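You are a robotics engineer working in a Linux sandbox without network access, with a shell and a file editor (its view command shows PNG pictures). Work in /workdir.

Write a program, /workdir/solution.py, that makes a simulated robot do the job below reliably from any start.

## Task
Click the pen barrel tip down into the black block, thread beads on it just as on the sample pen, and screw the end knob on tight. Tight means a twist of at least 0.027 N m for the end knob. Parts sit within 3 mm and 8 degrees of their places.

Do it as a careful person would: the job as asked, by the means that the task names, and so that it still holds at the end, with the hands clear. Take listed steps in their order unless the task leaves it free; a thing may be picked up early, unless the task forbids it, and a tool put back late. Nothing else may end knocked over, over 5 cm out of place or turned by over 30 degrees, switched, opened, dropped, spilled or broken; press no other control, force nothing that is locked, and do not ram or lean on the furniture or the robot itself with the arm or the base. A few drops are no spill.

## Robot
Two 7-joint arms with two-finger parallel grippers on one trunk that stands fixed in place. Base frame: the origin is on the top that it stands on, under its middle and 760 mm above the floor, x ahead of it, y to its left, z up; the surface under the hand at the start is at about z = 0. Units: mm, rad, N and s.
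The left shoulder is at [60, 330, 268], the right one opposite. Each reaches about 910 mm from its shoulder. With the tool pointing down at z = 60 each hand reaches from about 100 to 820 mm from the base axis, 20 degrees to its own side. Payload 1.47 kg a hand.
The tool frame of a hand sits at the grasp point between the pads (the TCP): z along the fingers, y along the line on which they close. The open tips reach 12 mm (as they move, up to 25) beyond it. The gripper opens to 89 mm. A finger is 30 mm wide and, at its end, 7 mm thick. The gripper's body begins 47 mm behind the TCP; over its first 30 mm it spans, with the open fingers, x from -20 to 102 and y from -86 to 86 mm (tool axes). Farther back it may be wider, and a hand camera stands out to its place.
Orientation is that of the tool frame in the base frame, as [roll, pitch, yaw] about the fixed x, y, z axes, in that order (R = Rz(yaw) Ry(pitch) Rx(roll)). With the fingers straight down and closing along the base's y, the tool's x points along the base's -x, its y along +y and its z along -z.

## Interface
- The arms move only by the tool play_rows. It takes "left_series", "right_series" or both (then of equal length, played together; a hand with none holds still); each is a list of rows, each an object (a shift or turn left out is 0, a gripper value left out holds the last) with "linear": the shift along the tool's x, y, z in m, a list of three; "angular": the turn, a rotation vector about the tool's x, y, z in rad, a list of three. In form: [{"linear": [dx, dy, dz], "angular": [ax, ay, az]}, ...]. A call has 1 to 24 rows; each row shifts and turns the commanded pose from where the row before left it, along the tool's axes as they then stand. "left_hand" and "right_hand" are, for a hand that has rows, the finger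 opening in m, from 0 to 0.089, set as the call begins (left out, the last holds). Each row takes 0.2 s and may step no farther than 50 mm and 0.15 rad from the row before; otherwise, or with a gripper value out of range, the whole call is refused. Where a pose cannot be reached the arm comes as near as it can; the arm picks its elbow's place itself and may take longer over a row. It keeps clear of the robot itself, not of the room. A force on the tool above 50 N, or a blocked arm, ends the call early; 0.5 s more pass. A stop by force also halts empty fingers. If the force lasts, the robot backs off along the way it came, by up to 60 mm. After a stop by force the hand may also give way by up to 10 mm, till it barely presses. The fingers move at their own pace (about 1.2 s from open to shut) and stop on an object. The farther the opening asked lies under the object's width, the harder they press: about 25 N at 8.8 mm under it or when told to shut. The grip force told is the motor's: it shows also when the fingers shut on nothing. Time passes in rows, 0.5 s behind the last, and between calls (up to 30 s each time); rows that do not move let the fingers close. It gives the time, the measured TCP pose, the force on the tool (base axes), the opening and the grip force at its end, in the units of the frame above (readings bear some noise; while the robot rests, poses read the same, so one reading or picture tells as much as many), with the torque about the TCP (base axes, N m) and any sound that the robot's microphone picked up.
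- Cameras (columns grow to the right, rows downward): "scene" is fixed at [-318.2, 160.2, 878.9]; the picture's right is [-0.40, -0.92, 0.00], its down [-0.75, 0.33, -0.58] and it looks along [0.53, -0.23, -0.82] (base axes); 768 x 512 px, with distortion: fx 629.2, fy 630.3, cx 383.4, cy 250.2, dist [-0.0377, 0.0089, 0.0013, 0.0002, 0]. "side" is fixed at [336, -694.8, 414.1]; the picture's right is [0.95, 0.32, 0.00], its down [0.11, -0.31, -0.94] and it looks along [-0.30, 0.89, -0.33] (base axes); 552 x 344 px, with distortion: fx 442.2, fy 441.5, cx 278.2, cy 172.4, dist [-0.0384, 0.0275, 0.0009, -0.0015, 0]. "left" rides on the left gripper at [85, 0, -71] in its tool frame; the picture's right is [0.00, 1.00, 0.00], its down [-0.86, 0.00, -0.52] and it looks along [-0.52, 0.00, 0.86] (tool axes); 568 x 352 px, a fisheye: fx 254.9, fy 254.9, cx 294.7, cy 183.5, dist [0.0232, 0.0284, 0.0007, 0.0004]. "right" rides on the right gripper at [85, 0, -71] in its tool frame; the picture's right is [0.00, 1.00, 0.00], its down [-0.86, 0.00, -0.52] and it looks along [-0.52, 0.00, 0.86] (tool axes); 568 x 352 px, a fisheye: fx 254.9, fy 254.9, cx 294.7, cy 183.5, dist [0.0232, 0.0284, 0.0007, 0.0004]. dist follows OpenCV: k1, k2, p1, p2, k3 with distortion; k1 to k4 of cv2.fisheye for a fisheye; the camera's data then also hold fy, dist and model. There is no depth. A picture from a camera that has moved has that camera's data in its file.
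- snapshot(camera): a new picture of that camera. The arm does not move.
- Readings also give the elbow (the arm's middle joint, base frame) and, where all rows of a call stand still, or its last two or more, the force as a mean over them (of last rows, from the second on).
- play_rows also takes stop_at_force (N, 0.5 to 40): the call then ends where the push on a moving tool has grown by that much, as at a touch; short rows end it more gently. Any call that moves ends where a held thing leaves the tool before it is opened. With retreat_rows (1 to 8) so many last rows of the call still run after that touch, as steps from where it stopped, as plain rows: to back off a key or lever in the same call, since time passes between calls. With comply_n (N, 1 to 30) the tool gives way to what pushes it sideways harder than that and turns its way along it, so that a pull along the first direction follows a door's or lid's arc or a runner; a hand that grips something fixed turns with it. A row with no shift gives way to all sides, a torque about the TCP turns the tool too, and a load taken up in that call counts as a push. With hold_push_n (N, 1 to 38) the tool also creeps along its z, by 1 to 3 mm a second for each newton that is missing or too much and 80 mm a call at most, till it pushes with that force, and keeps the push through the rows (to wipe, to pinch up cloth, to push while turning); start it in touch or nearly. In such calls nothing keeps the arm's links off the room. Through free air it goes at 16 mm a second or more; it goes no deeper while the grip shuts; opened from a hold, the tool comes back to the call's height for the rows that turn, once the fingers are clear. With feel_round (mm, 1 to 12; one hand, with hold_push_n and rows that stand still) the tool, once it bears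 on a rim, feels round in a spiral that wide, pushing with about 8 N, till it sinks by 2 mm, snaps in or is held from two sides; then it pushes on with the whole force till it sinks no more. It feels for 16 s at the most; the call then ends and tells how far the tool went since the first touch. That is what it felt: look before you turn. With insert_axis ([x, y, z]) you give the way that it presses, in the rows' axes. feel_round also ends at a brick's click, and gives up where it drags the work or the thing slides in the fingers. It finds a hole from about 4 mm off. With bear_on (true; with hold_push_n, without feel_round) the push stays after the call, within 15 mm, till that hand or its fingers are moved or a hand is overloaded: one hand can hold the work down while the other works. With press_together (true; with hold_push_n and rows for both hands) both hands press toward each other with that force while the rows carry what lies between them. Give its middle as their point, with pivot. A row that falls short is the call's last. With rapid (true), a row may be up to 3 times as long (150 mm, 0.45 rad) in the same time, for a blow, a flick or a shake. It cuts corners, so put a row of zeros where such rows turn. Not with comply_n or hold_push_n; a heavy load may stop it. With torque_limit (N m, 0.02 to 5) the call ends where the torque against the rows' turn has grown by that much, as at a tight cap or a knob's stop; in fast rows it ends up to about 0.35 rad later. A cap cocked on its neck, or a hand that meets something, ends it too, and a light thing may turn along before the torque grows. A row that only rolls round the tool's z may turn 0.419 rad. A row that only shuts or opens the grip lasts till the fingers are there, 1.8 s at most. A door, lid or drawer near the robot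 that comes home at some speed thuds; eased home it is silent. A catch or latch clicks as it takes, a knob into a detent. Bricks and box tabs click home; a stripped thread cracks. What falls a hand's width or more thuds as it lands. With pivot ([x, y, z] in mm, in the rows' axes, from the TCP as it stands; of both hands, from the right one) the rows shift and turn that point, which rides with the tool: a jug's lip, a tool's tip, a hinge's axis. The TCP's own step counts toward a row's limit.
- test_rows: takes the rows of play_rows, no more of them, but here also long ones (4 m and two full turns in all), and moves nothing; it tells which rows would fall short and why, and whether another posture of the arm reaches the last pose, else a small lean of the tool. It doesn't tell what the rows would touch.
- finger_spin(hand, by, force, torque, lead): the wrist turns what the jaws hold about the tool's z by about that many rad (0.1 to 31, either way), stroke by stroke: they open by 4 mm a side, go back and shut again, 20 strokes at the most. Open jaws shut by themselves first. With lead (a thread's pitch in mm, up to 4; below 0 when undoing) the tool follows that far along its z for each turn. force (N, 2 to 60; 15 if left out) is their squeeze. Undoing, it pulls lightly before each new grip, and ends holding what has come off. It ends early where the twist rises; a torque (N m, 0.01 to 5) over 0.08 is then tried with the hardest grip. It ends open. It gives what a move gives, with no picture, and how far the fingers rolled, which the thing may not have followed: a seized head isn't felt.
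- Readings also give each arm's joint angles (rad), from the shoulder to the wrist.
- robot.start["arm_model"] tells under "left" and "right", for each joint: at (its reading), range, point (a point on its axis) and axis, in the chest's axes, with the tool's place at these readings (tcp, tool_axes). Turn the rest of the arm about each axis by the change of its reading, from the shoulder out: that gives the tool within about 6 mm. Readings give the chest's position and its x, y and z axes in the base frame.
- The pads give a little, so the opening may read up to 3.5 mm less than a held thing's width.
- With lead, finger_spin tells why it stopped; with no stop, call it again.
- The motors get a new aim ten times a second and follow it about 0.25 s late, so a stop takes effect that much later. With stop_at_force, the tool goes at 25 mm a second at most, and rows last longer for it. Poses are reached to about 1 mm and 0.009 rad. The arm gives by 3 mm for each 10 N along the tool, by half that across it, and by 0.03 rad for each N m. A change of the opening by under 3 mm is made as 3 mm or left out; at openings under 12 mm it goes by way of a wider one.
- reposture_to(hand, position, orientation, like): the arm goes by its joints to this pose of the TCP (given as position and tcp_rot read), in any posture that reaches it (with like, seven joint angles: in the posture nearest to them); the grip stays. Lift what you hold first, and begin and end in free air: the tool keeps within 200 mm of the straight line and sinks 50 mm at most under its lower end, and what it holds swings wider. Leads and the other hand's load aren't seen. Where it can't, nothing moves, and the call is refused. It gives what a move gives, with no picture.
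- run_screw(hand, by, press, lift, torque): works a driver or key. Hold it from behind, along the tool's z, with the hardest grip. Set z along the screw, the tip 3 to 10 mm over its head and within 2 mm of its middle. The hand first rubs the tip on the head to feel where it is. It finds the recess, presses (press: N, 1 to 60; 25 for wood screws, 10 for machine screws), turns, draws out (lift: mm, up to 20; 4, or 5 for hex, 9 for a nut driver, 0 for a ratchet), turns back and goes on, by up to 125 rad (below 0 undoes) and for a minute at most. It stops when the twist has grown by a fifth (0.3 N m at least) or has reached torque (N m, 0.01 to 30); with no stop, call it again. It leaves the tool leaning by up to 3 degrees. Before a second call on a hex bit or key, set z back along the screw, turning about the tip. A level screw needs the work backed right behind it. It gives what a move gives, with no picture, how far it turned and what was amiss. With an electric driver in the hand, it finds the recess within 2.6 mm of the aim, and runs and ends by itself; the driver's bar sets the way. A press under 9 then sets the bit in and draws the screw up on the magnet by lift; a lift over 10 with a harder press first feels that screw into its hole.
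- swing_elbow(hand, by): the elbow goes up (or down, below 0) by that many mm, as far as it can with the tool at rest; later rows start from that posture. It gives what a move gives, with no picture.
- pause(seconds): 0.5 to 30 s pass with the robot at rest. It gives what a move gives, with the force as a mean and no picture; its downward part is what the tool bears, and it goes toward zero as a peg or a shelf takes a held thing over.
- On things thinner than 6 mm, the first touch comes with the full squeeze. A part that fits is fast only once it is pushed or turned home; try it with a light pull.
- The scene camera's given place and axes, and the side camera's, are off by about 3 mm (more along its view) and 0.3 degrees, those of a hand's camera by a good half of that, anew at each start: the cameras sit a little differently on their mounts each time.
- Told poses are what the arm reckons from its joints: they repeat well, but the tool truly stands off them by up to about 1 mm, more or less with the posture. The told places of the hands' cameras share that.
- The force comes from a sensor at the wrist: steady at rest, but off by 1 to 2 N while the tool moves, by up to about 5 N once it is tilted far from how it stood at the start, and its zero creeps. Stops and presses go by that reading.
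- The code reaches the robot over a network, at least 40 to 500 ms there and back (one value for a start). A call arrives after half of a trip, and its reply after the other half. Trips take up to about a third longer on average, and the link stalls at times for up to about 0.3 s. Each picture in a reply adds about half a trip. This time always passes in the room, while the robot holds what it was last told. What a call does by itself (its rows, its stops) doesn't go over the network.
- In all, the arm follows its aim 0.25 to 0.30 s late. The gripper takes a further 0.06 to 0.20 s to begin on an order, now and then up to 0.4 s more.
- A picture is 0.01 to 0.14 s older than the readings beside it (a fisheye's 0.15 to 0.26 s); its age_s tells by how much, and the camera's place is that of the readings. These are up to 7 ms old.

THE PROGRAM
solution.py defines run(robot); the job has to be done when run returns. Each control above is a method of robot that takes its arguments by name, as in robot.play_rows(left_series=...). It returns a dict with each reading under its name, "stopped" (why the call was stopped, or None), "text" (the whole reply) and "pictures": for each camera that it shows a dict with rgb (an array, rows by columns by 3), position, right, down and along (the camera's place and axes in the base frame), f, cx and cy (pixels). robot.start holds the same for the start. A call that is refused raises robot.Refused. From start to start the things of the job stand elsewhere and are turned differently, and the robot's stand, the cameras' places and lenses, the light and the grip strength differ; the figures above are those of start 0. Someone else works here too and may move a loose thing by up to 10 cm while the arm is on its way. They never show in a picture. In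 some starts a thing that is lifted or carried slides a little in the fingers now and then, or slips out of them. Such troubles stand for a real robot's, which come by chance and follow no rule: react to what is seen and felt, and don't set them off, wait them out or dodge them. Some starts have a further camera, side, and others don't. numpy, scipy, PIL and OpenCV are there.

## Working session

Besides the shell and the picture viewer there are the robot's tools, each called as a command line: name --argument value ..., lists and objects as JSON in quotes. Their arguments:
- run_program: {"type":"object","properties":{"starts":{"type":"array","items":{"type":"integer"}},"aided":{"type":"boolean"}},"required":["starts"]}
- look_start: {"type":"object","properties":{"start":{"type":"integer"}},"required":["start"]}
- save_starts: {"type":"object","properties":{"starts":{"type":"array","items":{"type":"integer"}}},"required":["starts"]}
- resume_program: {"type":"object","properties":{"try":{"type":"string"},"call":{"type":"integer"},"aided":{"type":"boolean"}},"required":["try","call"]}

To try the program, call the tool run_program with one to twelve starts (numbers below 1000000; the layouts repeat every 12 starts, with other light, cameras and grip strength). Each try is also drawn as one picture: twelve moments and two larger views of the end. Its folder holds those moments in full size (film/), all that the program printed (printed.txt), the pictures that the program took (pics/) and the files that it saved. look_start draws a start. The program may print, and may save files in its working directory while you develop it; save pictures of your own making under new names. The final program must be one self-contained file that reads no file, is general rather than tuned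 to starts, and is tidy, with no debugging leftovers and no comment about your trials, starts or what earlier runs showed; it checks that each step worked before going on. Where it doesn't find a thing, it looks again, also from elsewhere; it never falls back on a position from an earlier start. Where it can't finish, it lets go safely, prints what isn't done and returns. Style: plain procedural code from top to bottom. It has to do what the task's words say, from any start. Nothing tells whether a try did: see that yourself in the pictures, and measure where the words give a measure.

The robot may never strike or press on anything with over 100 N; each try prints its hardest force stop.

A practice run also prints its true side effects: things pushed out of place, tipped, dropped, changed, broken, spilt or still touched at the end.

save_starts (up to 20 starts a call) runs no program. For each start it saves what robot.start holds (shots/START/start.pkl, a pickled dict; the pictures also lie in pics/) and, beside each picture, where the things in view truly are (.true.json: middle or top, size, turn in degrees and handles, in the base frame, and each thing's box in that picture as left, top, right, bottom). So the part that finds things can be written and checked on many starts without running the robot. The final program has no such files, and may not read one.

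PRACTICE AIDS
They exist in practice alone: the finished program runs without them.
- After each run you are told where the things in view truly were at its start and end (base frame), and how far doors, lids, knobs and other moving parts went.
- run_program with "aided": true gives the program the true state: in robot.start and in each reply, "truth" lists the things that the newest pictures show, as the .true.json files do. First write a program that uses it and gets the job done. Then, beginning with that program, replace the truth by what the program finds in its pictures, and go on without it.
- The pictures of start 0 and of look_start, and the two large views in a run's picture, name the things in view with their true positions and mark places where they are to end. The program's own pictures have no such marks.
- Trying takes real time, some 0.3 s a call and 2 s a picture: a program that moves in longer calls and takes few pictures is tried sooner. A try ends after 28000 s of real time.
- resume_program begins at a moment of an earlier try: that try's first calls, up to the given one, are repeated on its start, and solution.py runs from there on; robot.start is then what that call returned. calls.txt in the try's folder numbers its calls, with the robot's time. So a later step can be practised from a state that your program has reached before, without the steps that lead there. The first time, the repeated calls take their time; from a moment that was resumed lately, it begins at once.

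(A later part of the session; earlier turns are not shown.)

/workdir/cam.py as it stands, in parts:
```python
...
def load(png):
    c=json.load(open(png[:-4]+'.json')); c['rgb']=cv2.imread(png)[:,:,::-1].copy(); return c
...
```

```bash
cd /workdir && cat src/c_move.py && cat dev/dbg.py dev/e6.py
```

```text
# ---------------------------------------------------------------- planning and moving

NOW = {}    # the newest readings
ROOM = {}   # name: (middle, half sizes, yaw) of the things that the arms keep clear of
LOAD = {}   # hand: balls of what it holds, in the tool frame
HIGH = 255  # height of the finger tips at which a hand clears both pens


def note(reply):
    NOW.update({key: value for key, value in reply.items() if key != "pictures"})
    return reply


def pose(hand):
    return np.array(NOW[hand + "_position"], float), Rotation.from_euler("xyz", NOW[hand + "_tcp_rot"]).as_matrix()


def joints(hand):
    return np.array(NOW[hand + "_joint angles"], float)


def gap(hand):
    return NOW[hand + "_finger_gap"]


def clearance(hand, q, opening, spare=(), other=None):
    """The least room that an arm has in postures q; things named in spare may come near its fingers."""
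    points, radii = arm_balls(hand, q, opening, LOAD.get(hand))
    link = np.concatenate([LINK_BALLS[:, 0], np.full(len(radii) - len(LINK_BALLS), 7)])
    slim = np.arange(len(radii)) >= len(LINK_BALLS) + len(HAND_BALLS)
    room = np.where(link >= 3, trunk_distance(points) - radii + 8 * slim, 999)
    room = np.minimum(room, np.where(slim, 999, points[..., 2] - radii - np.where(link < 7, 60, 15)))
    clutter = np.maximum(np.abs(points[..., 1]) - 420, points[..., 0] - 540) > 0
    room = np.minimum(room, np.where(clutter, points[..., 2] - radii - 280, 999))
    for name, box in ROOM.items():
        room = np.minimum(room, box_distance(points, *box) - radii + 999 * (slim & (name in spare)))
    least = room.min(-1)
    if other is None:
        other = (joints(OTHER[hand]), gap(OTHER[hand]))
    far_points, far_radii = arm_balls(OTHER[hand], *other, LOAD.get(OTHER[hand]))
    far_points, far_radii = far_points.astype(np.float32), far_radii.astype(np.float32)
    outer = points[..., link >= 3, :].astype(np.float32)
    apart = (outer ** 2).sum(-1)[..., None] + (far_points ** 2).sum(-1) - 2 * outer @ far_points.T
    apart = (np.sqrt(np.maximum(apart, 0)) - far_radii).min(-1) - radii[link >= 3]
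    own = np.linalg.norm(points[..., link >= 6, None, :] - points[..., None, link <= 2, :], axis=-1)
    own = (own - radii[link <= 2]).min(-1) - radii[link >= 6]
    return np.minimum(least, np.minimum(apart.min(-1), own.min(-1)))


def joint_room(q):
    return np.minimum(q - JOINT_LOW, JOINT_HIGH - q).min(-1)


def first_guesses(hand, place, axes):
    """Rough postures for a tool pose, with the elbow swung various ways."""
    wrist = place - 247 * axes[:, 2] - [60, 330 * SIDE[hand], 268]
    face = -SIDE[hand] * np.arctan2(wrist[1], wrist[0])
    guesses = [[face + swing, bend, roll, 1.9, 0, 1.2, 0] for swing, bend, roll in
               [(0, 0.2, 0), (-0.6, 0.4, 0.7), (-1.1, 0.7, 1.3), (-1.6, 0.5, 1.8), (0.6, 0.4, -0.7),
                (0.6, -0.5, -0.5), (-0.6, -0.5, 0.5), (-1.4, -0.4, 1.4), (-2.2, 0.3, 2.2)]]
    guesses = np.array(guesses, float)
    _, now = tool_pose(hand, guesses)
    level = Rotation.from_matrix(np.swapaxes(now, 1, 2) @ axes).as_quat()
    spin = 2 * np.arctan2(level[:, 2], level[:, 3])
    guesses[:, 6] = (-SIDE[hand] * spin + np.pi) % (2 * np.pi) - np.pi
    return guesses


def plan(hand, ways, opening, spare=(), enough=30.0, other=None):
    """Rate ways (lists of tool poses), each from several postures. Gives (score, way's index, first posture), best first."""
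    q = np.concatenate([first_guesses(hand, *way[0]) for way in ways])
    which = np.repeat(np.arange(len(ways)), len(q) // len(ways))
    places = np.array([[p for p, _ in way] for way in ways], float)[which]
    axes = np.array([[a for _, a in way] for way in ways])[which]
    q, miss = solve_joints(hand, q, places[:, 0], axes[:, 0], 40)
    q = (q + np.pi) % (2 * np.pi) - np.pi
    keep = (miss < 1) & (joint_room(q) > 0.1)
    if not keep.any():
        return []
    q, which, places, axes = q[keep], which[keep], places[keep], axes[keep]
    first = q.copy()
    score = np.minimum(clearance(hand, q, opening, spare, other), enough)
    slack = joint_room(q)
    for k in range(1, places.shape[1]):
        turn = Rotation.from_matrix(np.swapaxes(axes[:, k - 1], 1, 2) @ axes[:, k]).as_rotvec()
        shift = places[:, k] - places[:, k - 1]
        count = int(max(np.linalg.norm(shift, axis=1).max() / 30, np.linalg.norm(turn, axis=1).max() / 0.15)) + 1
        for part in np.arange(1, count + 1) / count:
            q, miss = solve_joints(hand, q, places[:, k - 1] + part * shift,
                                   axes[:, k - 1] @ Rotation.from_rotvec(part * turn).as_matrix(), 3)
            score = np.minimum(score, clearance(hand, q, opening, spare, other) - miss)
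            slack = np.minimum(slack, joint_room(q))
    score -= 200 * np.maximum(0.2 - slack, 0) + 2 * np.abs(q - first).max(1)
    return [(score[i], which[i], first[i]) for i in np.argsort(-score)]


def rows_between(start, end, step=40.0, turn=0.14):
    (p0, a0), (p1, a1) = start, end
    spin = Rotation.from_matrix(a0.T @ a1).as_rotvec()
    count = int(max(np.linalg.norm(p1 - p0) / step, np.linalg.norm(spin) / turn)) + 1
    return [{"linear": ((p1 - p0) @ a0 @ Rotation.from_rotvec(spin * k / count).as_matrix() / count / 1000).tolist(),
             "angular": (spin / count).tolist()} for k in range(count)]


def play(robot, hand, rows, opening=None, **more):
    """Play rows on one hand; gives the reason for an early end, or None."""
    if opening is not None:
        more[hand + "_hand"] = opening / 1000
    for k in range(0, len(rows), 24):
        reply = note(robot.play_rows(**{hand + "_series": rows[k:k + 24]}, **more))
        if reply["stopped"]:
            return reply["stopped"]
    return None


def move(robot, hand, place, axes=None, step=40.0, **more):
    """Move the tool along a straight line."""
    start = pose(hand)
    end = (np.asarray(place, float), start[1] if axes is None else axes)
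    return play(robot, hand, rows_between(start, end, step), **more)


def shift(robot, hand, by, **more):
    return move(robot, hand, pose(hand)[0] + by, **more)


def settle(robot, hand, place, axes, within=0.25):
    """Move to a pose and take out what the arm is left off by."""
    for _ in range(4):
        stopped = move(robot, hand, place, axes)
        if stopped or np.linalg.norm(pose(hand)[0] - place) < within:
            break
    return stopped


def set_fingers(robot, hand, opening):
    play(robot, hand, [{}], opening)


def reposture(robot, hand, goal, depth=0):
    """Go straight by the joints, in legs short enough that the tool swings little."""
    start = joints(hand)
    places, axes = tool_pose(hand, np.linspace(start, goal, 9))
    swing = np.linalg.norm(places - np.linspace(places[0], places[-1], 9), axis=1).max()
    if swing < 120 and places[:, 2].min() > min(places[0, 2], places[-1, 2]) - 30:
        try:
            return note(robot.reposture_to(hand=hand, position=places[-1].tolist(), like=list(map(float, goal)),
                                           orientation=Rotation.from_matrix(axes[-1]).as_euler("xyz").tolist()))["stopped"]
        except robot.Refused:
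            pass
    if depth == 3:
        return "no way"
    return reposture(robot, hand, (start + goal) / 2, depth + 1) or reposture(robot, hand, goal, depth + 1)


def route_room(hand, stops):
    """The least room along a route through postures."""
    q = np.concatenate([np.linspace(a, b, int(np.abs(b - a).max() / 0.07) + 2) for a, b in zip(stops, stops[1:])])
    lowest = tool_pose(hand, q)[0][:, 2]
    return min(clearance(hand, q, gap(hand)).min(), 30 + lowest.min() - min(lowest[0], lowest[-1], 200),
               30 + 300 * (joint_room(q).min() - 0.05))


def travel(robot, hand, goal):
    """Take the arm to a posture, by a detour if the direct way is not clear."""
    start, goal = joints(hand), np.asarray(goal, float)
    wanted = min(24, clearance(hand, np.array([start, goal]), gap(hand)).min() - 1)
    routes = [[start, goal]]
    between = np.linspace(start, goal, 4)
    places, axes = tool_pose(hand, between)
    line = np.linspace(places[0], places[-1], 4)[1:3]
    for out in ([0, 0, 0], [0, 0, 60], [70, 0, 40], [140, 0, 60], [70, 0, 130], [220, 0, 100]):
        vias, _ = solve_joints(hand, between[1:3], line + out, axes[1:3])
        routes.append([start, *vias, goal])
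    chance = np.random.default_rng(0)
    routes += [[start, (start + goal) / 2 + chance.normal(0, 0.35, 7), goal] for _ in range(120)]
    best, most = None, -np.inf
    for route in routes:
        room = route_room(hand, route)
        if room > most:
            best, most = route, room
        if room >= wanted:
            break
    if most < min(wanted, 8):
        return "no way"
    for stop in best[1:]:
        stopped = reposture(robot, hand, stop)
        if stopped:
            return stopped
    return None


import json, pickle
np.set_printoptions(precision=2,suppress=True,linewidth=170)
TRUTH={}
def snap(robot,c):
    r=note(robot.snapshot(camera=c)); absorb(r); return r['pictures'][c]
def absorb(r):
    T=r.get('truth') or []
    if isinstance(T,dict): T=T.get('things',T)
    for n in set(t['name'] for t in T): TRUTH[n]=[t for t in T if t['name']==n]
def tr(n,i=0): return TRUTH[n][i]
def show(n): print('   TRUE',n,[(t['centre'],t['yaw'],t['tilt']) for t in TRUTH.get(n,[])])
def st(h,tag=''):
    print(tag,h,np.array(NOW[h+'_position']),'F',NOW[h+'_force'],'M',NOW[h+'_moment'],'gap',gap(h),NOW[h+'_finger_force'],'t',NOW['time_s'],NOW.get('stopped') or '',[ (k,v) for k,v in NOW.items() if 'sound' in k or 'heard' in k])
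PARK=np.array([-1.57,0.1,1.0,1.7,0,1.4,1.5])
def room():
    b=tr('steel pen block'); sp=[152,90] if b['centre'][1]<-40 else [202,140]
    ROOM['block']=(np.array(b['centre']),np.array([35,35,24]),b['yaw'])
    ROOM['stand']=(np.array([*sp,24]),np.array([30,32,24]),0)
    ROOM['sample']=(np.array([*sp,95]),np.array([8,8,95]),0)
def barrel(robot):
    b=tr('steel pen block'); bar=tr('pen barrel')
    play(robot,'left',[{}],25)
    print(travel(robot,'right',PARK))
    az=(bar['yaw']+360)%360-180; g=np.array(bar['centre'])-25*heading(az); g[2]=19.5
    A=tool_axes(az,15);p=g-18*A[:,2]
    r=plan('left',[[(p+UP*240,A),(p,A)]],25);print(r[0])
    print(travel(robot,'left',r[0][2]));
    snap(robot,'left')
    move(robot,'left',p+UP*110,A); snap(robot,'left')
    move(robot,'left',p+UP*50,A); snap(robot,'left')
    bar=tr('pen barrel');az=(bar['yaw']+360)%360-180; g=np.array(bar['centre'])-25*heading(az); g[2]=19.5
    A=tool_axes(az,15);p=g-18*A[:,2]
    settle(robot,'left',p+UP*15,A)
    print(move(robot,'left',p,A,stop_at_force=4))
    set_fingers(robot,'left',0);st('left');snap(robot,'left');show('pen barrel')
    print(shift(robot,'left',UP*240));st('left');snap(robot,'left');show('pen barrel')
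    a=b['yaw']+120; a=a+60*np.round((175-a)/60)
    A=tool_axes(a,-75);p=np.r_[b['centre'][:2],48+60.5]-18*A[:,2]
    r=plan('left',[[(p+UP*200,A),(p-UP*38,A)]],12,spare=('block',));print(r[0])
    print(travel(robot,'left',r[0][2]));st('left');snap(robot,'left');show('pen barrel')
    move(robot,'left',p+UP*30,A);snap(robot,'left');b=tr('steel pen block');show('steel pen block');show('pen barrel')
    p=np.r_[b['centre'][:2],48+60.5]-18*A[:,2]
    settle(robot,'left',p+UP*5,A);st('left');snap(robot,'left');show('pen barrel')
    f0=np.array(NOW['left_force']);NOW.pop('heard',None)
    for k in range(22):
        f=np.array(NOW['left_force'])-f0
        stp=shift(robot,'left',np.r_[f[:2],0]*0.15-UP*(3 if k else 10))
        if stp or f[2]>20 or 'heard' in NOW: break
    st('left','in');NOW.pop('heard',None)
    set_fingers(robot,'left',30);snap(robot,'left');show('pen barrel')
    shift(robot,'left',-heading(a)*70)
    return a
def run(robot):
    note(robot.start); absorb(robot.start); room()
    a=barrel(robot); room()
    pen=np.r_[tr('pen barrel')['centre'][:2],180.5]
    ROOM['pen']=(np.r_[pen[:2],90],np.array([8,8,91]),0)
    a=185
    B=tool_axes(a,-88); q=pen-135*heading(a)+UP*8-85*B[:,0]+71*B[:,2]
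    shift(robot,'left',UP*170)
    # shoulder turned outward so that the mat is free
    g=np.array([[-1.2,b2,r3,2.0,j5,1.8,-2.] for b2 in (0.1,0.4) for r3 in (1.5,2.2) for j5 in (0,1)])
    g,miss=solve_joints('left',g,q+UP*130,B,60); print(g,miss,clearance('left',g,30))
    k=np.argmin(g[:,0]+miss+10*(joint_room(g)<0.2)); print(travel(robot,'left',g[k])); move(robot,'left',q,B); st('left'); print(joints('left'))
    snap(robot,'left')
    play(robot,'right',[{}],23)
    beads={'teal':0,'gold':1,'orange':2,'silver':3,'black':4,'silver2':5,'pink':6,'gold2':7,'purple':8}
    T=robot.start['truth']; B9=[t for t in T if t['name'] in('round bead','spacer bead')]
    for name,i in beads.items():
        x=B9[i]; h=5.7 if x['name']=='round bead' else 3.0
        for lean in (0,12,20,30,40):
            azs=np.arange(-105,181,15);ways=[]
            d=0 if lean==0 else (4 if h>4 else 1.5)*(1-lean/60)
            for z in azs:
                A=tool_axes(z,lean);p=np.r_[x['centre'][:2],6.3]+d*heading(z)-25*A[:,2]-A[:,0]*(15 if lean else 5)
                ways.append([(p+UP*250,A),(p,A)])
            r=plan('right',ways,22)
            if r and r[0][0]>19:break
        (p1,A),(p,_)=ways[r[0][1]]
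        print('BEAD',name,lean,azs[r[0][1]],r[0][0],r[0][2])
        print(travel(robot,'right',r[0][2]))
        print(robot.test_rows(right_series=rows_between((p1,A),(p,A)))['text'][:150])
        move(robot,'right',p+UP*22,A);snap(robot,'right')
        settle(robot,'right',p+UP*16,A); move(robot,'right',p+UP*3,A)
        print(move(robot,'right',p-UP*3,A,stop_at_force=2));st('right','touch');print('   dz',pose('right')[0]-p)
        shift(robot,'right',UP*0.5);st('right')
        set_fingers(robot,'right',0);st('right','shut');snap(robot,'right')
        c=np.r_[x['centre'][:2],6+h]; held=(c-pose('right')[0])@pose('right')[1]; print('   held',held)
        print(shift(robot,'right',UP*250)); snap(robot,'right')
        A=tool_axes(5,lean);p=pen+UP*(h+4)-A@held
        r=plan('right',[[(p+UP*60,A),(p-UP*20,A)]],14,spare=('pen',));print(r[0])
        print(travel(robot,'right',r[0][2]))
        settle(robot,'right',p,A);st('right','over');snap(robot,'right');snap(robot,'left')
        print('   TRUE',[(t['centre'],t['tilt']) for t in TRUTH[x['name']] if t['centre'][2]>183],'want',pen+UP*(h+4));show('pen barrel')
        stp=move(robot,'right',p-UP*(2*h+4+3),A,stop_at_force=3);st('right','down')
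        snap(robot,'right');snap(robot,'left')
        if stp:
            note(robot.play_rows(right_series=[{}]*3,hold_push_n=3,feel_round=3,insert_axis=(A.T@-UP).tolist()));print(NOW['text'][-300:]);st('right');snap(robot,'left')
        set_fingers(robot,'right',23);st('right','open');NOW.pop('heard',None)
        shift(robot,'right',UP*80);snap(robot,'left');show(x['name'])
    x=tr('end knob');ways=[]
    for z in azs:
        A=tool_axes(z,0);p=np.r_[x['centre'][:2],9]-25*A[:,2];ways.append([(p+UP*250,A),(p,A)])
    r=plan('right',ways,22);(p1,A),(p,_)=ways[r[0][1]];print(r[0],travel(robot,'right',r[0][2]))
    move(robot,'right',p+UP*22,A);snap(robot,'right');settle(robot,'right',p,A);set_fingers(robot,'right',0);st('right','shut');snap(robot,'right')
    shift(robot,'right',UP*250)
    A=tool_axes(5,0);p=pen+UP*(4+3)-25*A[:,2]
    r=plan('right',[[(p+UP*60,A),(p-UP*10,A)]],14,spare=('pen',));print(r[0],travel(robot,'right',r[0][2]))
    settle(robot,'right',p,A);st('right','over');snap(robot,'right');snap(robot,'left');show('end knob');show('pen barrel')
    stp=move(robot,'right',p-UP*12,A,stop_at_force=3);st('right','down');snap(robot,'left');show('end knob')
```

```bash
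cd /workdir && cat cam.py mont.py dev/lib.py; ls runs/008_start0/pics | head -150; ls shots/0 shots/0/pics
```

```text
import numpy as np, cv2, json, pickle
def project(c, P):
    P=np.asarray(P,float); d=P-np.asarray(c['position'])
    x=d@np.asarray(c['right']); y=d@np.asarray(c['down']); z=d@np.asarray(c['along'])
    k=c['dist']
    if c['model']=='fisheye':
        r=np.hypot(x,y); th=np.arctan2(r,z); t2=th*th
        s=th*(1+t2*(k[0]+t2*(k[1]+t2*(k[2]+t2*k[3]))))/np.maximum(r,1e-9)
        u=x*s; v=y*s
    else:
        a=x/z;b=y/z;r2=a*a+b*b; f=1+r2*(k[0]+r2*(k[1]+r2*k[4]))
        u=a*f+2*k[2]*a*b+k[3]*(r2+2*a*a); v=b*f+k[2]*(r2+2*b*b)+2*k[3]*a*b
    return np.stack([u*c['f']+c['cx'],v*c['fy']+c['cy']],-1)
def load(png):
    c=json.load(open(png[:-4]+'.json')); c['rgb']=cv2.imread(png)[:,:,::-1].copy(); return c
def rays(c, uv):
    uv=np.asarray(uv,float); a=(uv[...,0]-c['cx'])/c['f']; b=(uv[...,1]-c['cy'])/c['fy']; k=c['dist']
    if c['model']=='fisheye':
        rd=np.hypot(a,b); th=rd.copy()
        for _ in range(12):
            t2=th*th; th=th-(th*(1+t2*(k[0]+t2*(k[1]+t2*(k[2]+t2*k[3]))))-rd)/(1+t2*(3*k[0]+t2*(5*k[1]+t2*(7*k[2]+t2*9*k[3]))))
        s=np.sin(th)/np.maximum(rd,1e-9); x=a*s;y=b*s;z=np.cos(th)
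    else:
        x=a.copy();y=b.copy()
        for _ in range(8):
            r2=x*x+y*y; f=1+r2*(k[0]+r2*(k[1]+r2*k[4]))
            x,y=(a-2*k[2]*x*y-k[3]*(r2+2*x*x))/f,(b-k[2]*(r2+2*y*y)-2*k[3]*x*y)/f
        z=np.ones_like(x)
    d=x[...,None]*np.asarray(c['right'])+y[...,None]*np.asarray(c['down'])+z[...,None]*np.asarray(c['along'])
    return d/np.linalg.norm(d,axis=-1,keepdims=True)
def onplane(c,uv,z):
    d=rays(c,uv); o=np.asarray(c['position']); return o+d*((z-o[2])/d[...,2])[...,None]
def tri(obs):
    A=np.zeros((3,3));b=np.zeros(3)
    for c,uv in obs:
        d=rays(c,np.array(uv,float)); M=np.eye(3)-np.outer(d,d); A+=M;b+=M@np.asarray(c['position'])
    return np.linalg.solve(A,b)
def start(s): return pickle.load(open(f'shots/{s}/start.pkl','rb'))
def ortho(c,o,u,v,hu,hv,ppm,grid=0):
    a=np.arange(-hu,hu,1/ppm);b=np.arange(-hv,hv,1/ppm)
    P=np.array(o,float)+a[None,:,None]*np.array(u)+b[:,None,None]*np.array(v)
    m=project(c,P).astype(np.float32)
    im=cv2.remap(c['rgb'],m[...,0],m[...,1],cv2.INTER_CUBIC)[:,:,::-1].copy()
    if grid:
        for x in np.arange(-(hu//grid)*grid,hu,grid):
            for y in np.arange(-(hv//grid)*grid,hv,grid):
                cv2.circle(im,(int((x+hu)*ppm),int((y+hv)*ppm)),2 if x==0 or y==0 else 1,(0,0,255) if x==0 or y==0 else (0,255,0),-1)
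    return im
def gam(im,g=0.6): return (255*(im/255.)**g).astype(np.uint8)
import sys, cv2, numpy as np
def mont(files, cols, out, scale=1):
    ims=[cv2.imread(f) if isinstance(f,str) else f for f in files]
    ims=[cv2.resize(i,None,fx=scale,fy=scale,interpolation=cv2.INTER_CUBIC if scale>1 else cv2.INTER_AREA) for i in ims]
    h=max(i.shape[0] for i in ims); w=max(i.shape[1] for i in ims)
    rows=(len(ims)+cols-1)//cols
    M=np.zeros((rows*h,cols*w,3),np.uint8)
    for k,i in enumerate(ims):
        M[k//cols*h:k//cols*h+i.shape[0],k%cols*w:k%cols*w+i.shape[1]]=i
    cv2.imwrite(out,M)
if __name__=='__main__':
    mont(sys.argv[4:],int(sys.argv[2]),sys.argv[1],float(sys.argv[3]))
import glob,sys,json,pickle,time
sys.path[:0]=['/workdir','/workdir/dev']
for _f in sorted(glob.glob('/workdir/src/*.py')): exec(compile(open(_f).read(),_f,'exec'))
np.set_printoptions(precision=2,suppress=True,linewidth=170)
def truth(s):
    return json.load(open(f'/workdir/shots/{s%12}/pics/000_scene.true.json'))['things']
def room_from(s):
    T=truth(s); g=lambda n:[t for t in T if t['name']==n]
    b=g('steel pen block')[0]; sp=[152,90] if s%12 in (2,3,5) else [202,140]
    ROOM.clear()
    ROOM['block']=(np.array(b['centre']),np.array([35,35,24]),b['yaw'])
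    ROOM['stand']=(np.array([*sp,24]),np.array([30,32,24]),0)
    ROOM['sample']=(np.array([*sp,95]),np.array([8,8,95]),0)
    return b,g('pen barrel')[0],g('round bead')+g('spacer bead'),g('end knob')[0]
000_left.json
000_left.png
000_right.json
000_right.png
000_scene.json
000_scene.png
000_side.json
000_side.png
009_left.json
009_left.png
012_left.json
012_left.png
014_left.json
014_left.png
023_left.json
023_left.png
025_left.json
025_left.png
030_left.json
030_left.png
033_left.json
033_left.png
039_left.json
039_left.png
057_left.json
057_left.png
065_left.json
065_left.png
075_right.json
075_right.png
086_right.json
086_right.png
088_right.json
088_right.png
095_right.json
095_right.png
096_left.json
096_left.png
099_right.json
099_right.png
100_left.json
100_left.png
103_left.json
103_left.png
114_right.json
114_right.png
124_right.json
124_right.png
127_right.json
127_right.png
135_right.json
135_right.png
136_left.json
136_left.png
138_right.json
138_right.png
139_left.json
139_left.png
143_left.json
143_left.png
155_right.json
155_right.png
165_right.json
165_right.png
167_right.json
167_right.png
175_right.json
175_right.png
176_left.json
176_left.png
179_right.json
179_right.png
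180_left.json
180_left.png
183_left.json
183_left.png
187_right.json
187_right.png
197_right.json
197_right.png
200_right.json
200_right.png
211_right.json
211_right.png
212_left.json
212_left.png
214_right.json
214_right.png
215_left.json
215_left.png
218_left.json
218_left.png
227_right.json
227_right.png
236_right.json
236_right.png
239_right.json
239_right.png
244_right.json
244_right.png
245_left.json
245_left.png
247_right.json
247_right.png
248_left.json
248_left.png
252_left.json
252_left.png
257_right.json
257_right.png
267_right.json
267_right.png
269_right.json
269_right.png
277_right.json
277_right.png
278_left.json
278_left.png
280_right.json
280_right.png
281_left.json
281_left.png
284_left.json
284_left.png
287_left.json
287_left.png
297_right.json
297_right.png
307_right.json
307_right.png
309_right.json
309_right.png
316_right.json
316_right.png
317_left.json
317_left.png
319_right.json
319_right.png
320_left.json
320_left.png
323_left.json
323_left.png
327_right.json
327_right.png
337_right.json
337_right.png
339_right.json
339_right.png
345_right.json
345_right.png
shots/0:
pics
start.pkl

shots/0/pics:
000_left.json
000_left.png
000_left.true.json
000_right.json
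000_right.png
000_right.true.json
000_scene.json
000_scene.png
000_scene.true.json
000_side.json
000_side.png
000_side.true.json
```

```bash
cd /workdir && P=runs/008_start0/pics; python3 mont.py v/m1.png 3 1 $P/075_right.png $P/086_right.png $P/088_right.png $P/095_right.png $P/096_left.png $P/099_right.png $P/100_left.png $P/103_left.png $P/065_left.png; python3 mont.py v/m2.png 3 1 $P/009_left.png $P/012_left.png $P/014_left.png $P/023_left.png $P/025_left.png $P/030_left.png $P/033_left.png $P/039_left.png $P/057_left.png
```

```text
(no output)
```

View /workdir/v/m1.png

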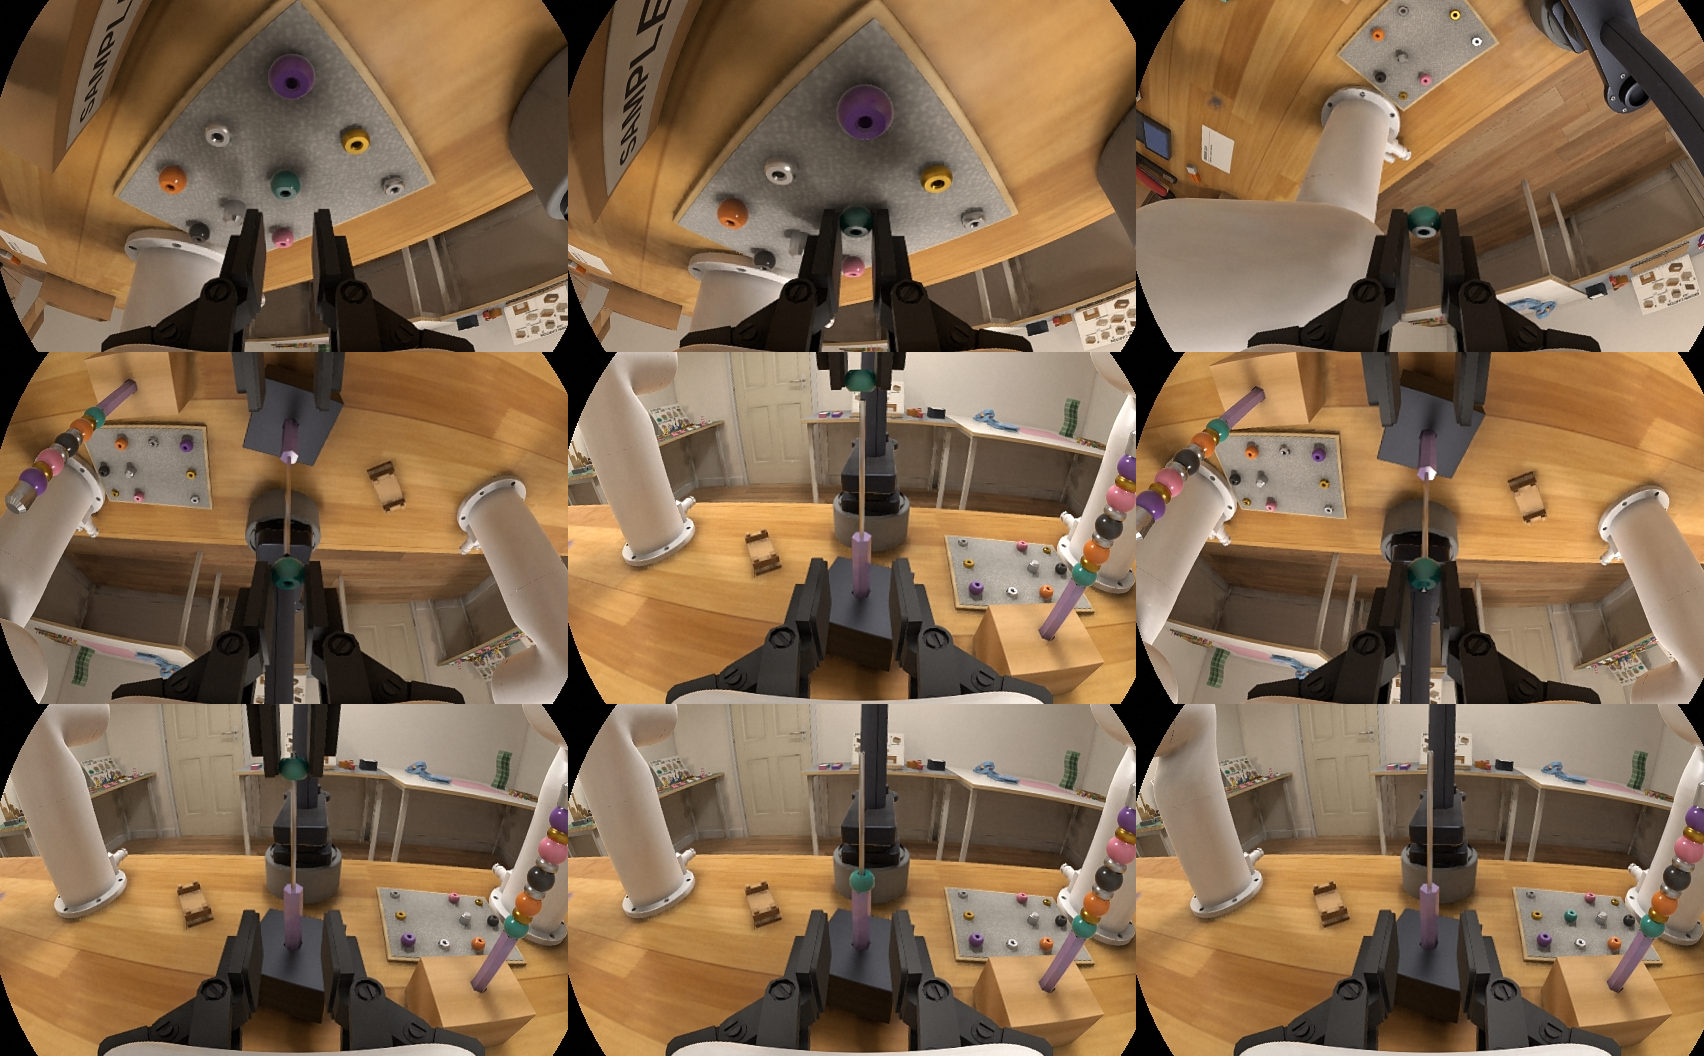

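View /workdir/v/m2.png

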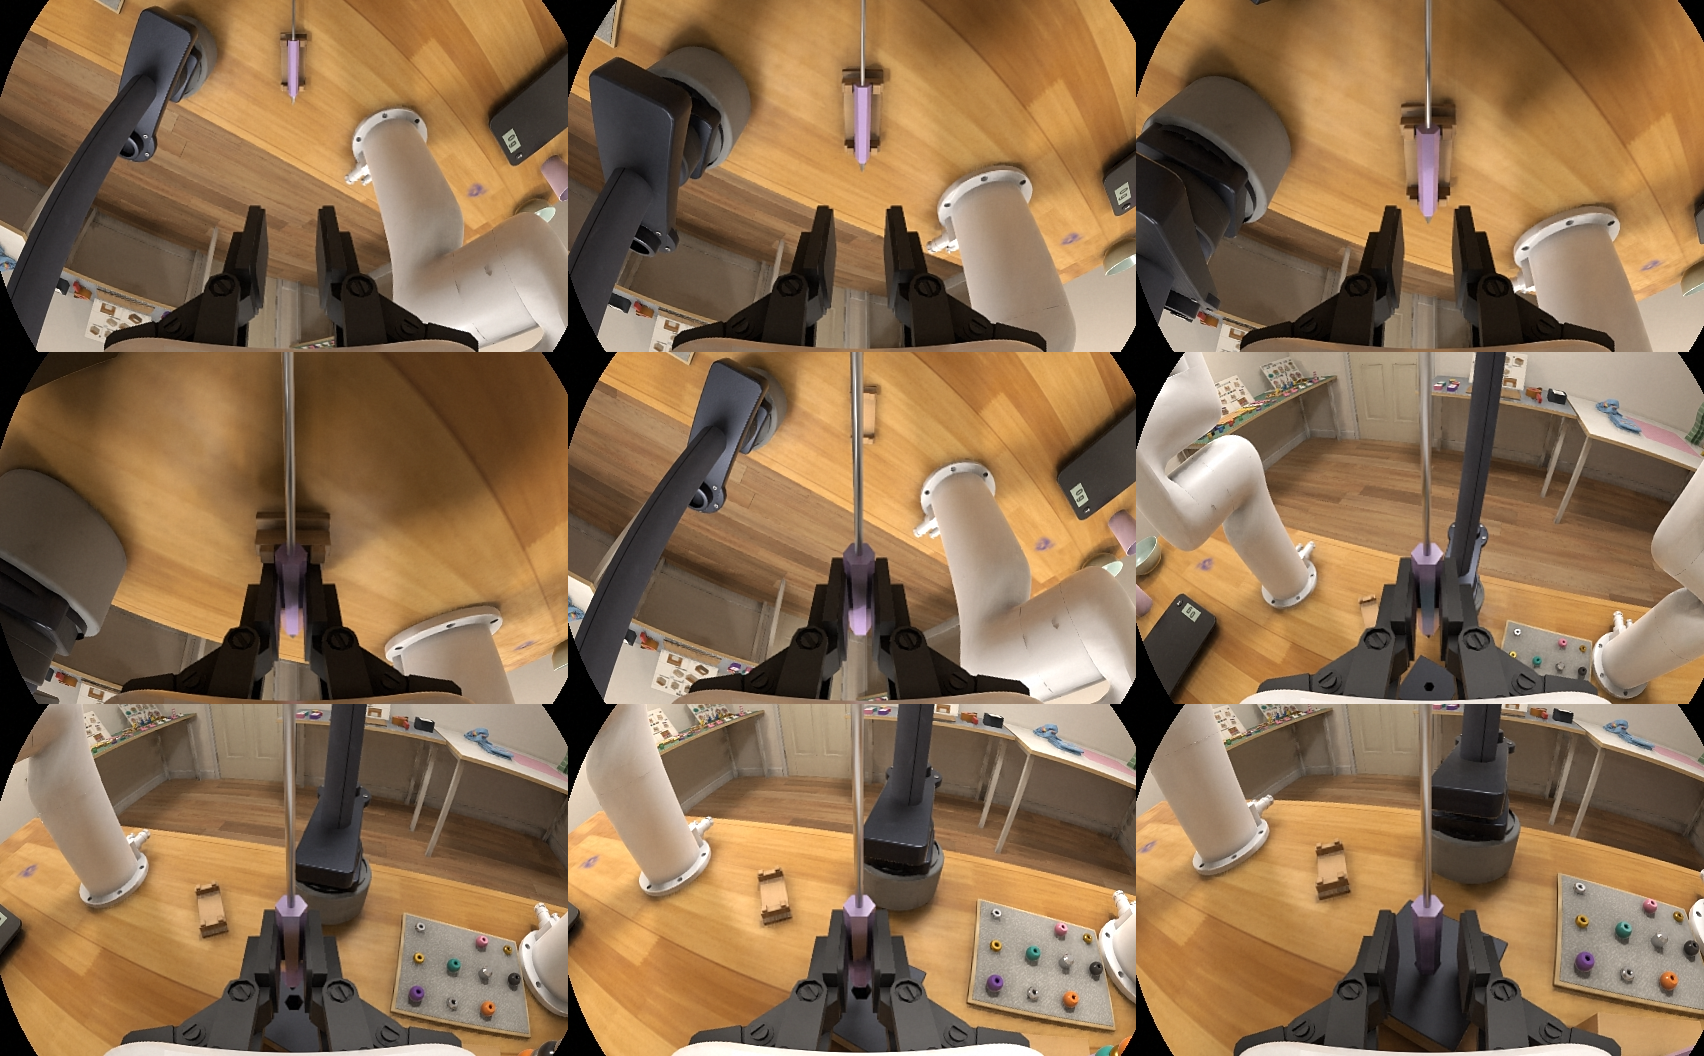

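```bash
cd /workdir && cat shots/0/pics/000_scene.true.json | head -c 1500; echo; python3 - <<'E'
import json
T=json.load(open('shots/0/pics/000_scene.true.json'))['things']
for t in T: print(t['name'],t.get('centre'),t.get('size'),t.get('yaw'),t.get('tilt'))
E
cat runs/008_start0/pics/075_right.json; ls runs/008_start0; tail -5 runs/008_start0/calls.txt
```

```text
{"time_s": 0.0, "things": [{"name": "steel pen block", "centre": [164.0, 2.0, 24.0], "size": [70.0, 70.0, 48.0], "yaw": -104.0, "tilt": 0, "foot_top_z": [0.0, 48.0], "box": [325, 272, 376, 330]}, {"name": "round bead", "centre": [79.0, 159.0, 12.0], "size": [16.0, 16.0, 11.0], "yaw": -94.0, "tilt": 0, "foot_top_z": [6.0, 17.0], "box": [267, 384, 278, 394]}, {"name": "spacer bead", "centre": [42.0, 246.0, 9.0], "size": [13.0, 13.0, 6.0], "yaw": -94.0, "tilt": 0, "foot_top_z": [6.0, 12.0], "box": [217, 431, 226, 441]}, {"name": "round bead", "centre": [125.0, 198.0, 12.0], "size": [16.0, 16.0, 11.0], "yaw": -94.0, "tilt": 0, "foot_top_z": [6.0, 17.0], "box": [232, 366, 243, 378]}, {"name": "spacer bead", "centre": [33.0, 121.0, 9.0], "size": [13.0, 13.0, 6.0], "yaw": -94.0, "tilt": 0, "foot_top_z": [6.0, 12.0], "box": [304, 403, 313, 412]}, {"name": "round bead", "centre": [85.0, 243.0, 12.0], "size": [16.0, 16.0, 11.0], "yaw": -94.0, "tilt": 0, "foot_top_z": [6.0, 17.0], "box": [209, 402, 221, 413]}, {"name": "spacer bead", "centre": [122.0, 156.0, 9.0], "size": [13.0, 13.0, 6.0], "yaw": -94.0, "tilt": 0, "foot_top_z": [6.0, 12.0], "box": [261, 360, 270, 369]}, {"name": "round bead", "centre": [39.0, 204.0, 12.0], "size": [16.0, 16.0, 11.0], "yaw": -94.0, "tilt": 0, "foot_top_z": [6.0, 17.0], "box": [245, 419, 256, 432]}, {"name": "spacer bead", "centre": [76.0, 118.0, 9.0], "size": [13.0, 13.0, 6.0], "yaw":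 -94.0, "tilt": 0, "foot_top_z": [6.0, 12.0], "box": [296, 377, 305, 3
steel pen block [164.0, 2.0, 24.0] [70.0, 70.0, 48.0] -104.0 0
round bead [79.0, 159.0, 12.0] [16.0, 16.0, 11.0] -94.0 0
spacer bead [42.0, 246.0, 9.0] [13.0, 13.0, 6.0] -94.0 0
round bead [125.0, 198.0, 12.0] [16.0, 16.0, 11.0] -94.0 0
spacer bead [33.0, 121.0, 9.0] [13.0, 13.0, 6.0] -94.0 0
round bead [85.0, 243.0, 12.0] [16.0, 16.0, 11.0] -94.0 0
spacer bead [122.0, 156.0, 9.0] [13.0, 13.0, 6.0] -94.0 0
round bead [39.0, 204.0, 12.0] [16.0, 16.0, 11.0] -94.0 0
spacer bead [76.0, 118.0, 9.0] [13.0, 13.0, 6.0] -94.0 0
round bead [118.0, 114.0, 12.0] [16.0, 16.0, 11.0] -94.0 0
pen barrel [93.0, -114.0, 20.0] [11.0, 13.0, 171.0] -144.0 90
end knob [82.0, 201.0, 13.0] [13.0, 13.0, 13.0] -94.0 0
beaded pen [481.0, 70.0, 13.0] [174.0, 19.0, 15.0] -108.0 20
mesh gift bag [499.0, 43.0, 1.0] [158.0, 101.0, 2.0] -90.0 0
rainbow slider bag [550.0, 50.0, 7.0] [164.0, 160.0, 12.0] -90.0 0
satin pouch [461.0, 30.0, 2.0] [171.0, 128.0, 4.0] -90.0 0
{"position": [149.6, 87.2, 93.1], "right": [-0.708, -0.7062, 0.0038], "down": [-0.4378, 0.4431, 0.7823], "along": [-0.5542, 0.5522, -0.6229], "f": 254.9, "cx": 294.7, "cy": 183.5, "fy": 254.9, "dist": [0.0232, 0.0284, 0.0007, 0.0004], "model": "fisheye", "age_s": 0.203}calls.txt
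film
film.png
pics
printed.txt
solution.py
342 500.0 s play_rows
343 500.4 s snapshot
344 501.0 s snapshot
345 502.8 s play_rows
346 503.3 s snapshot
```

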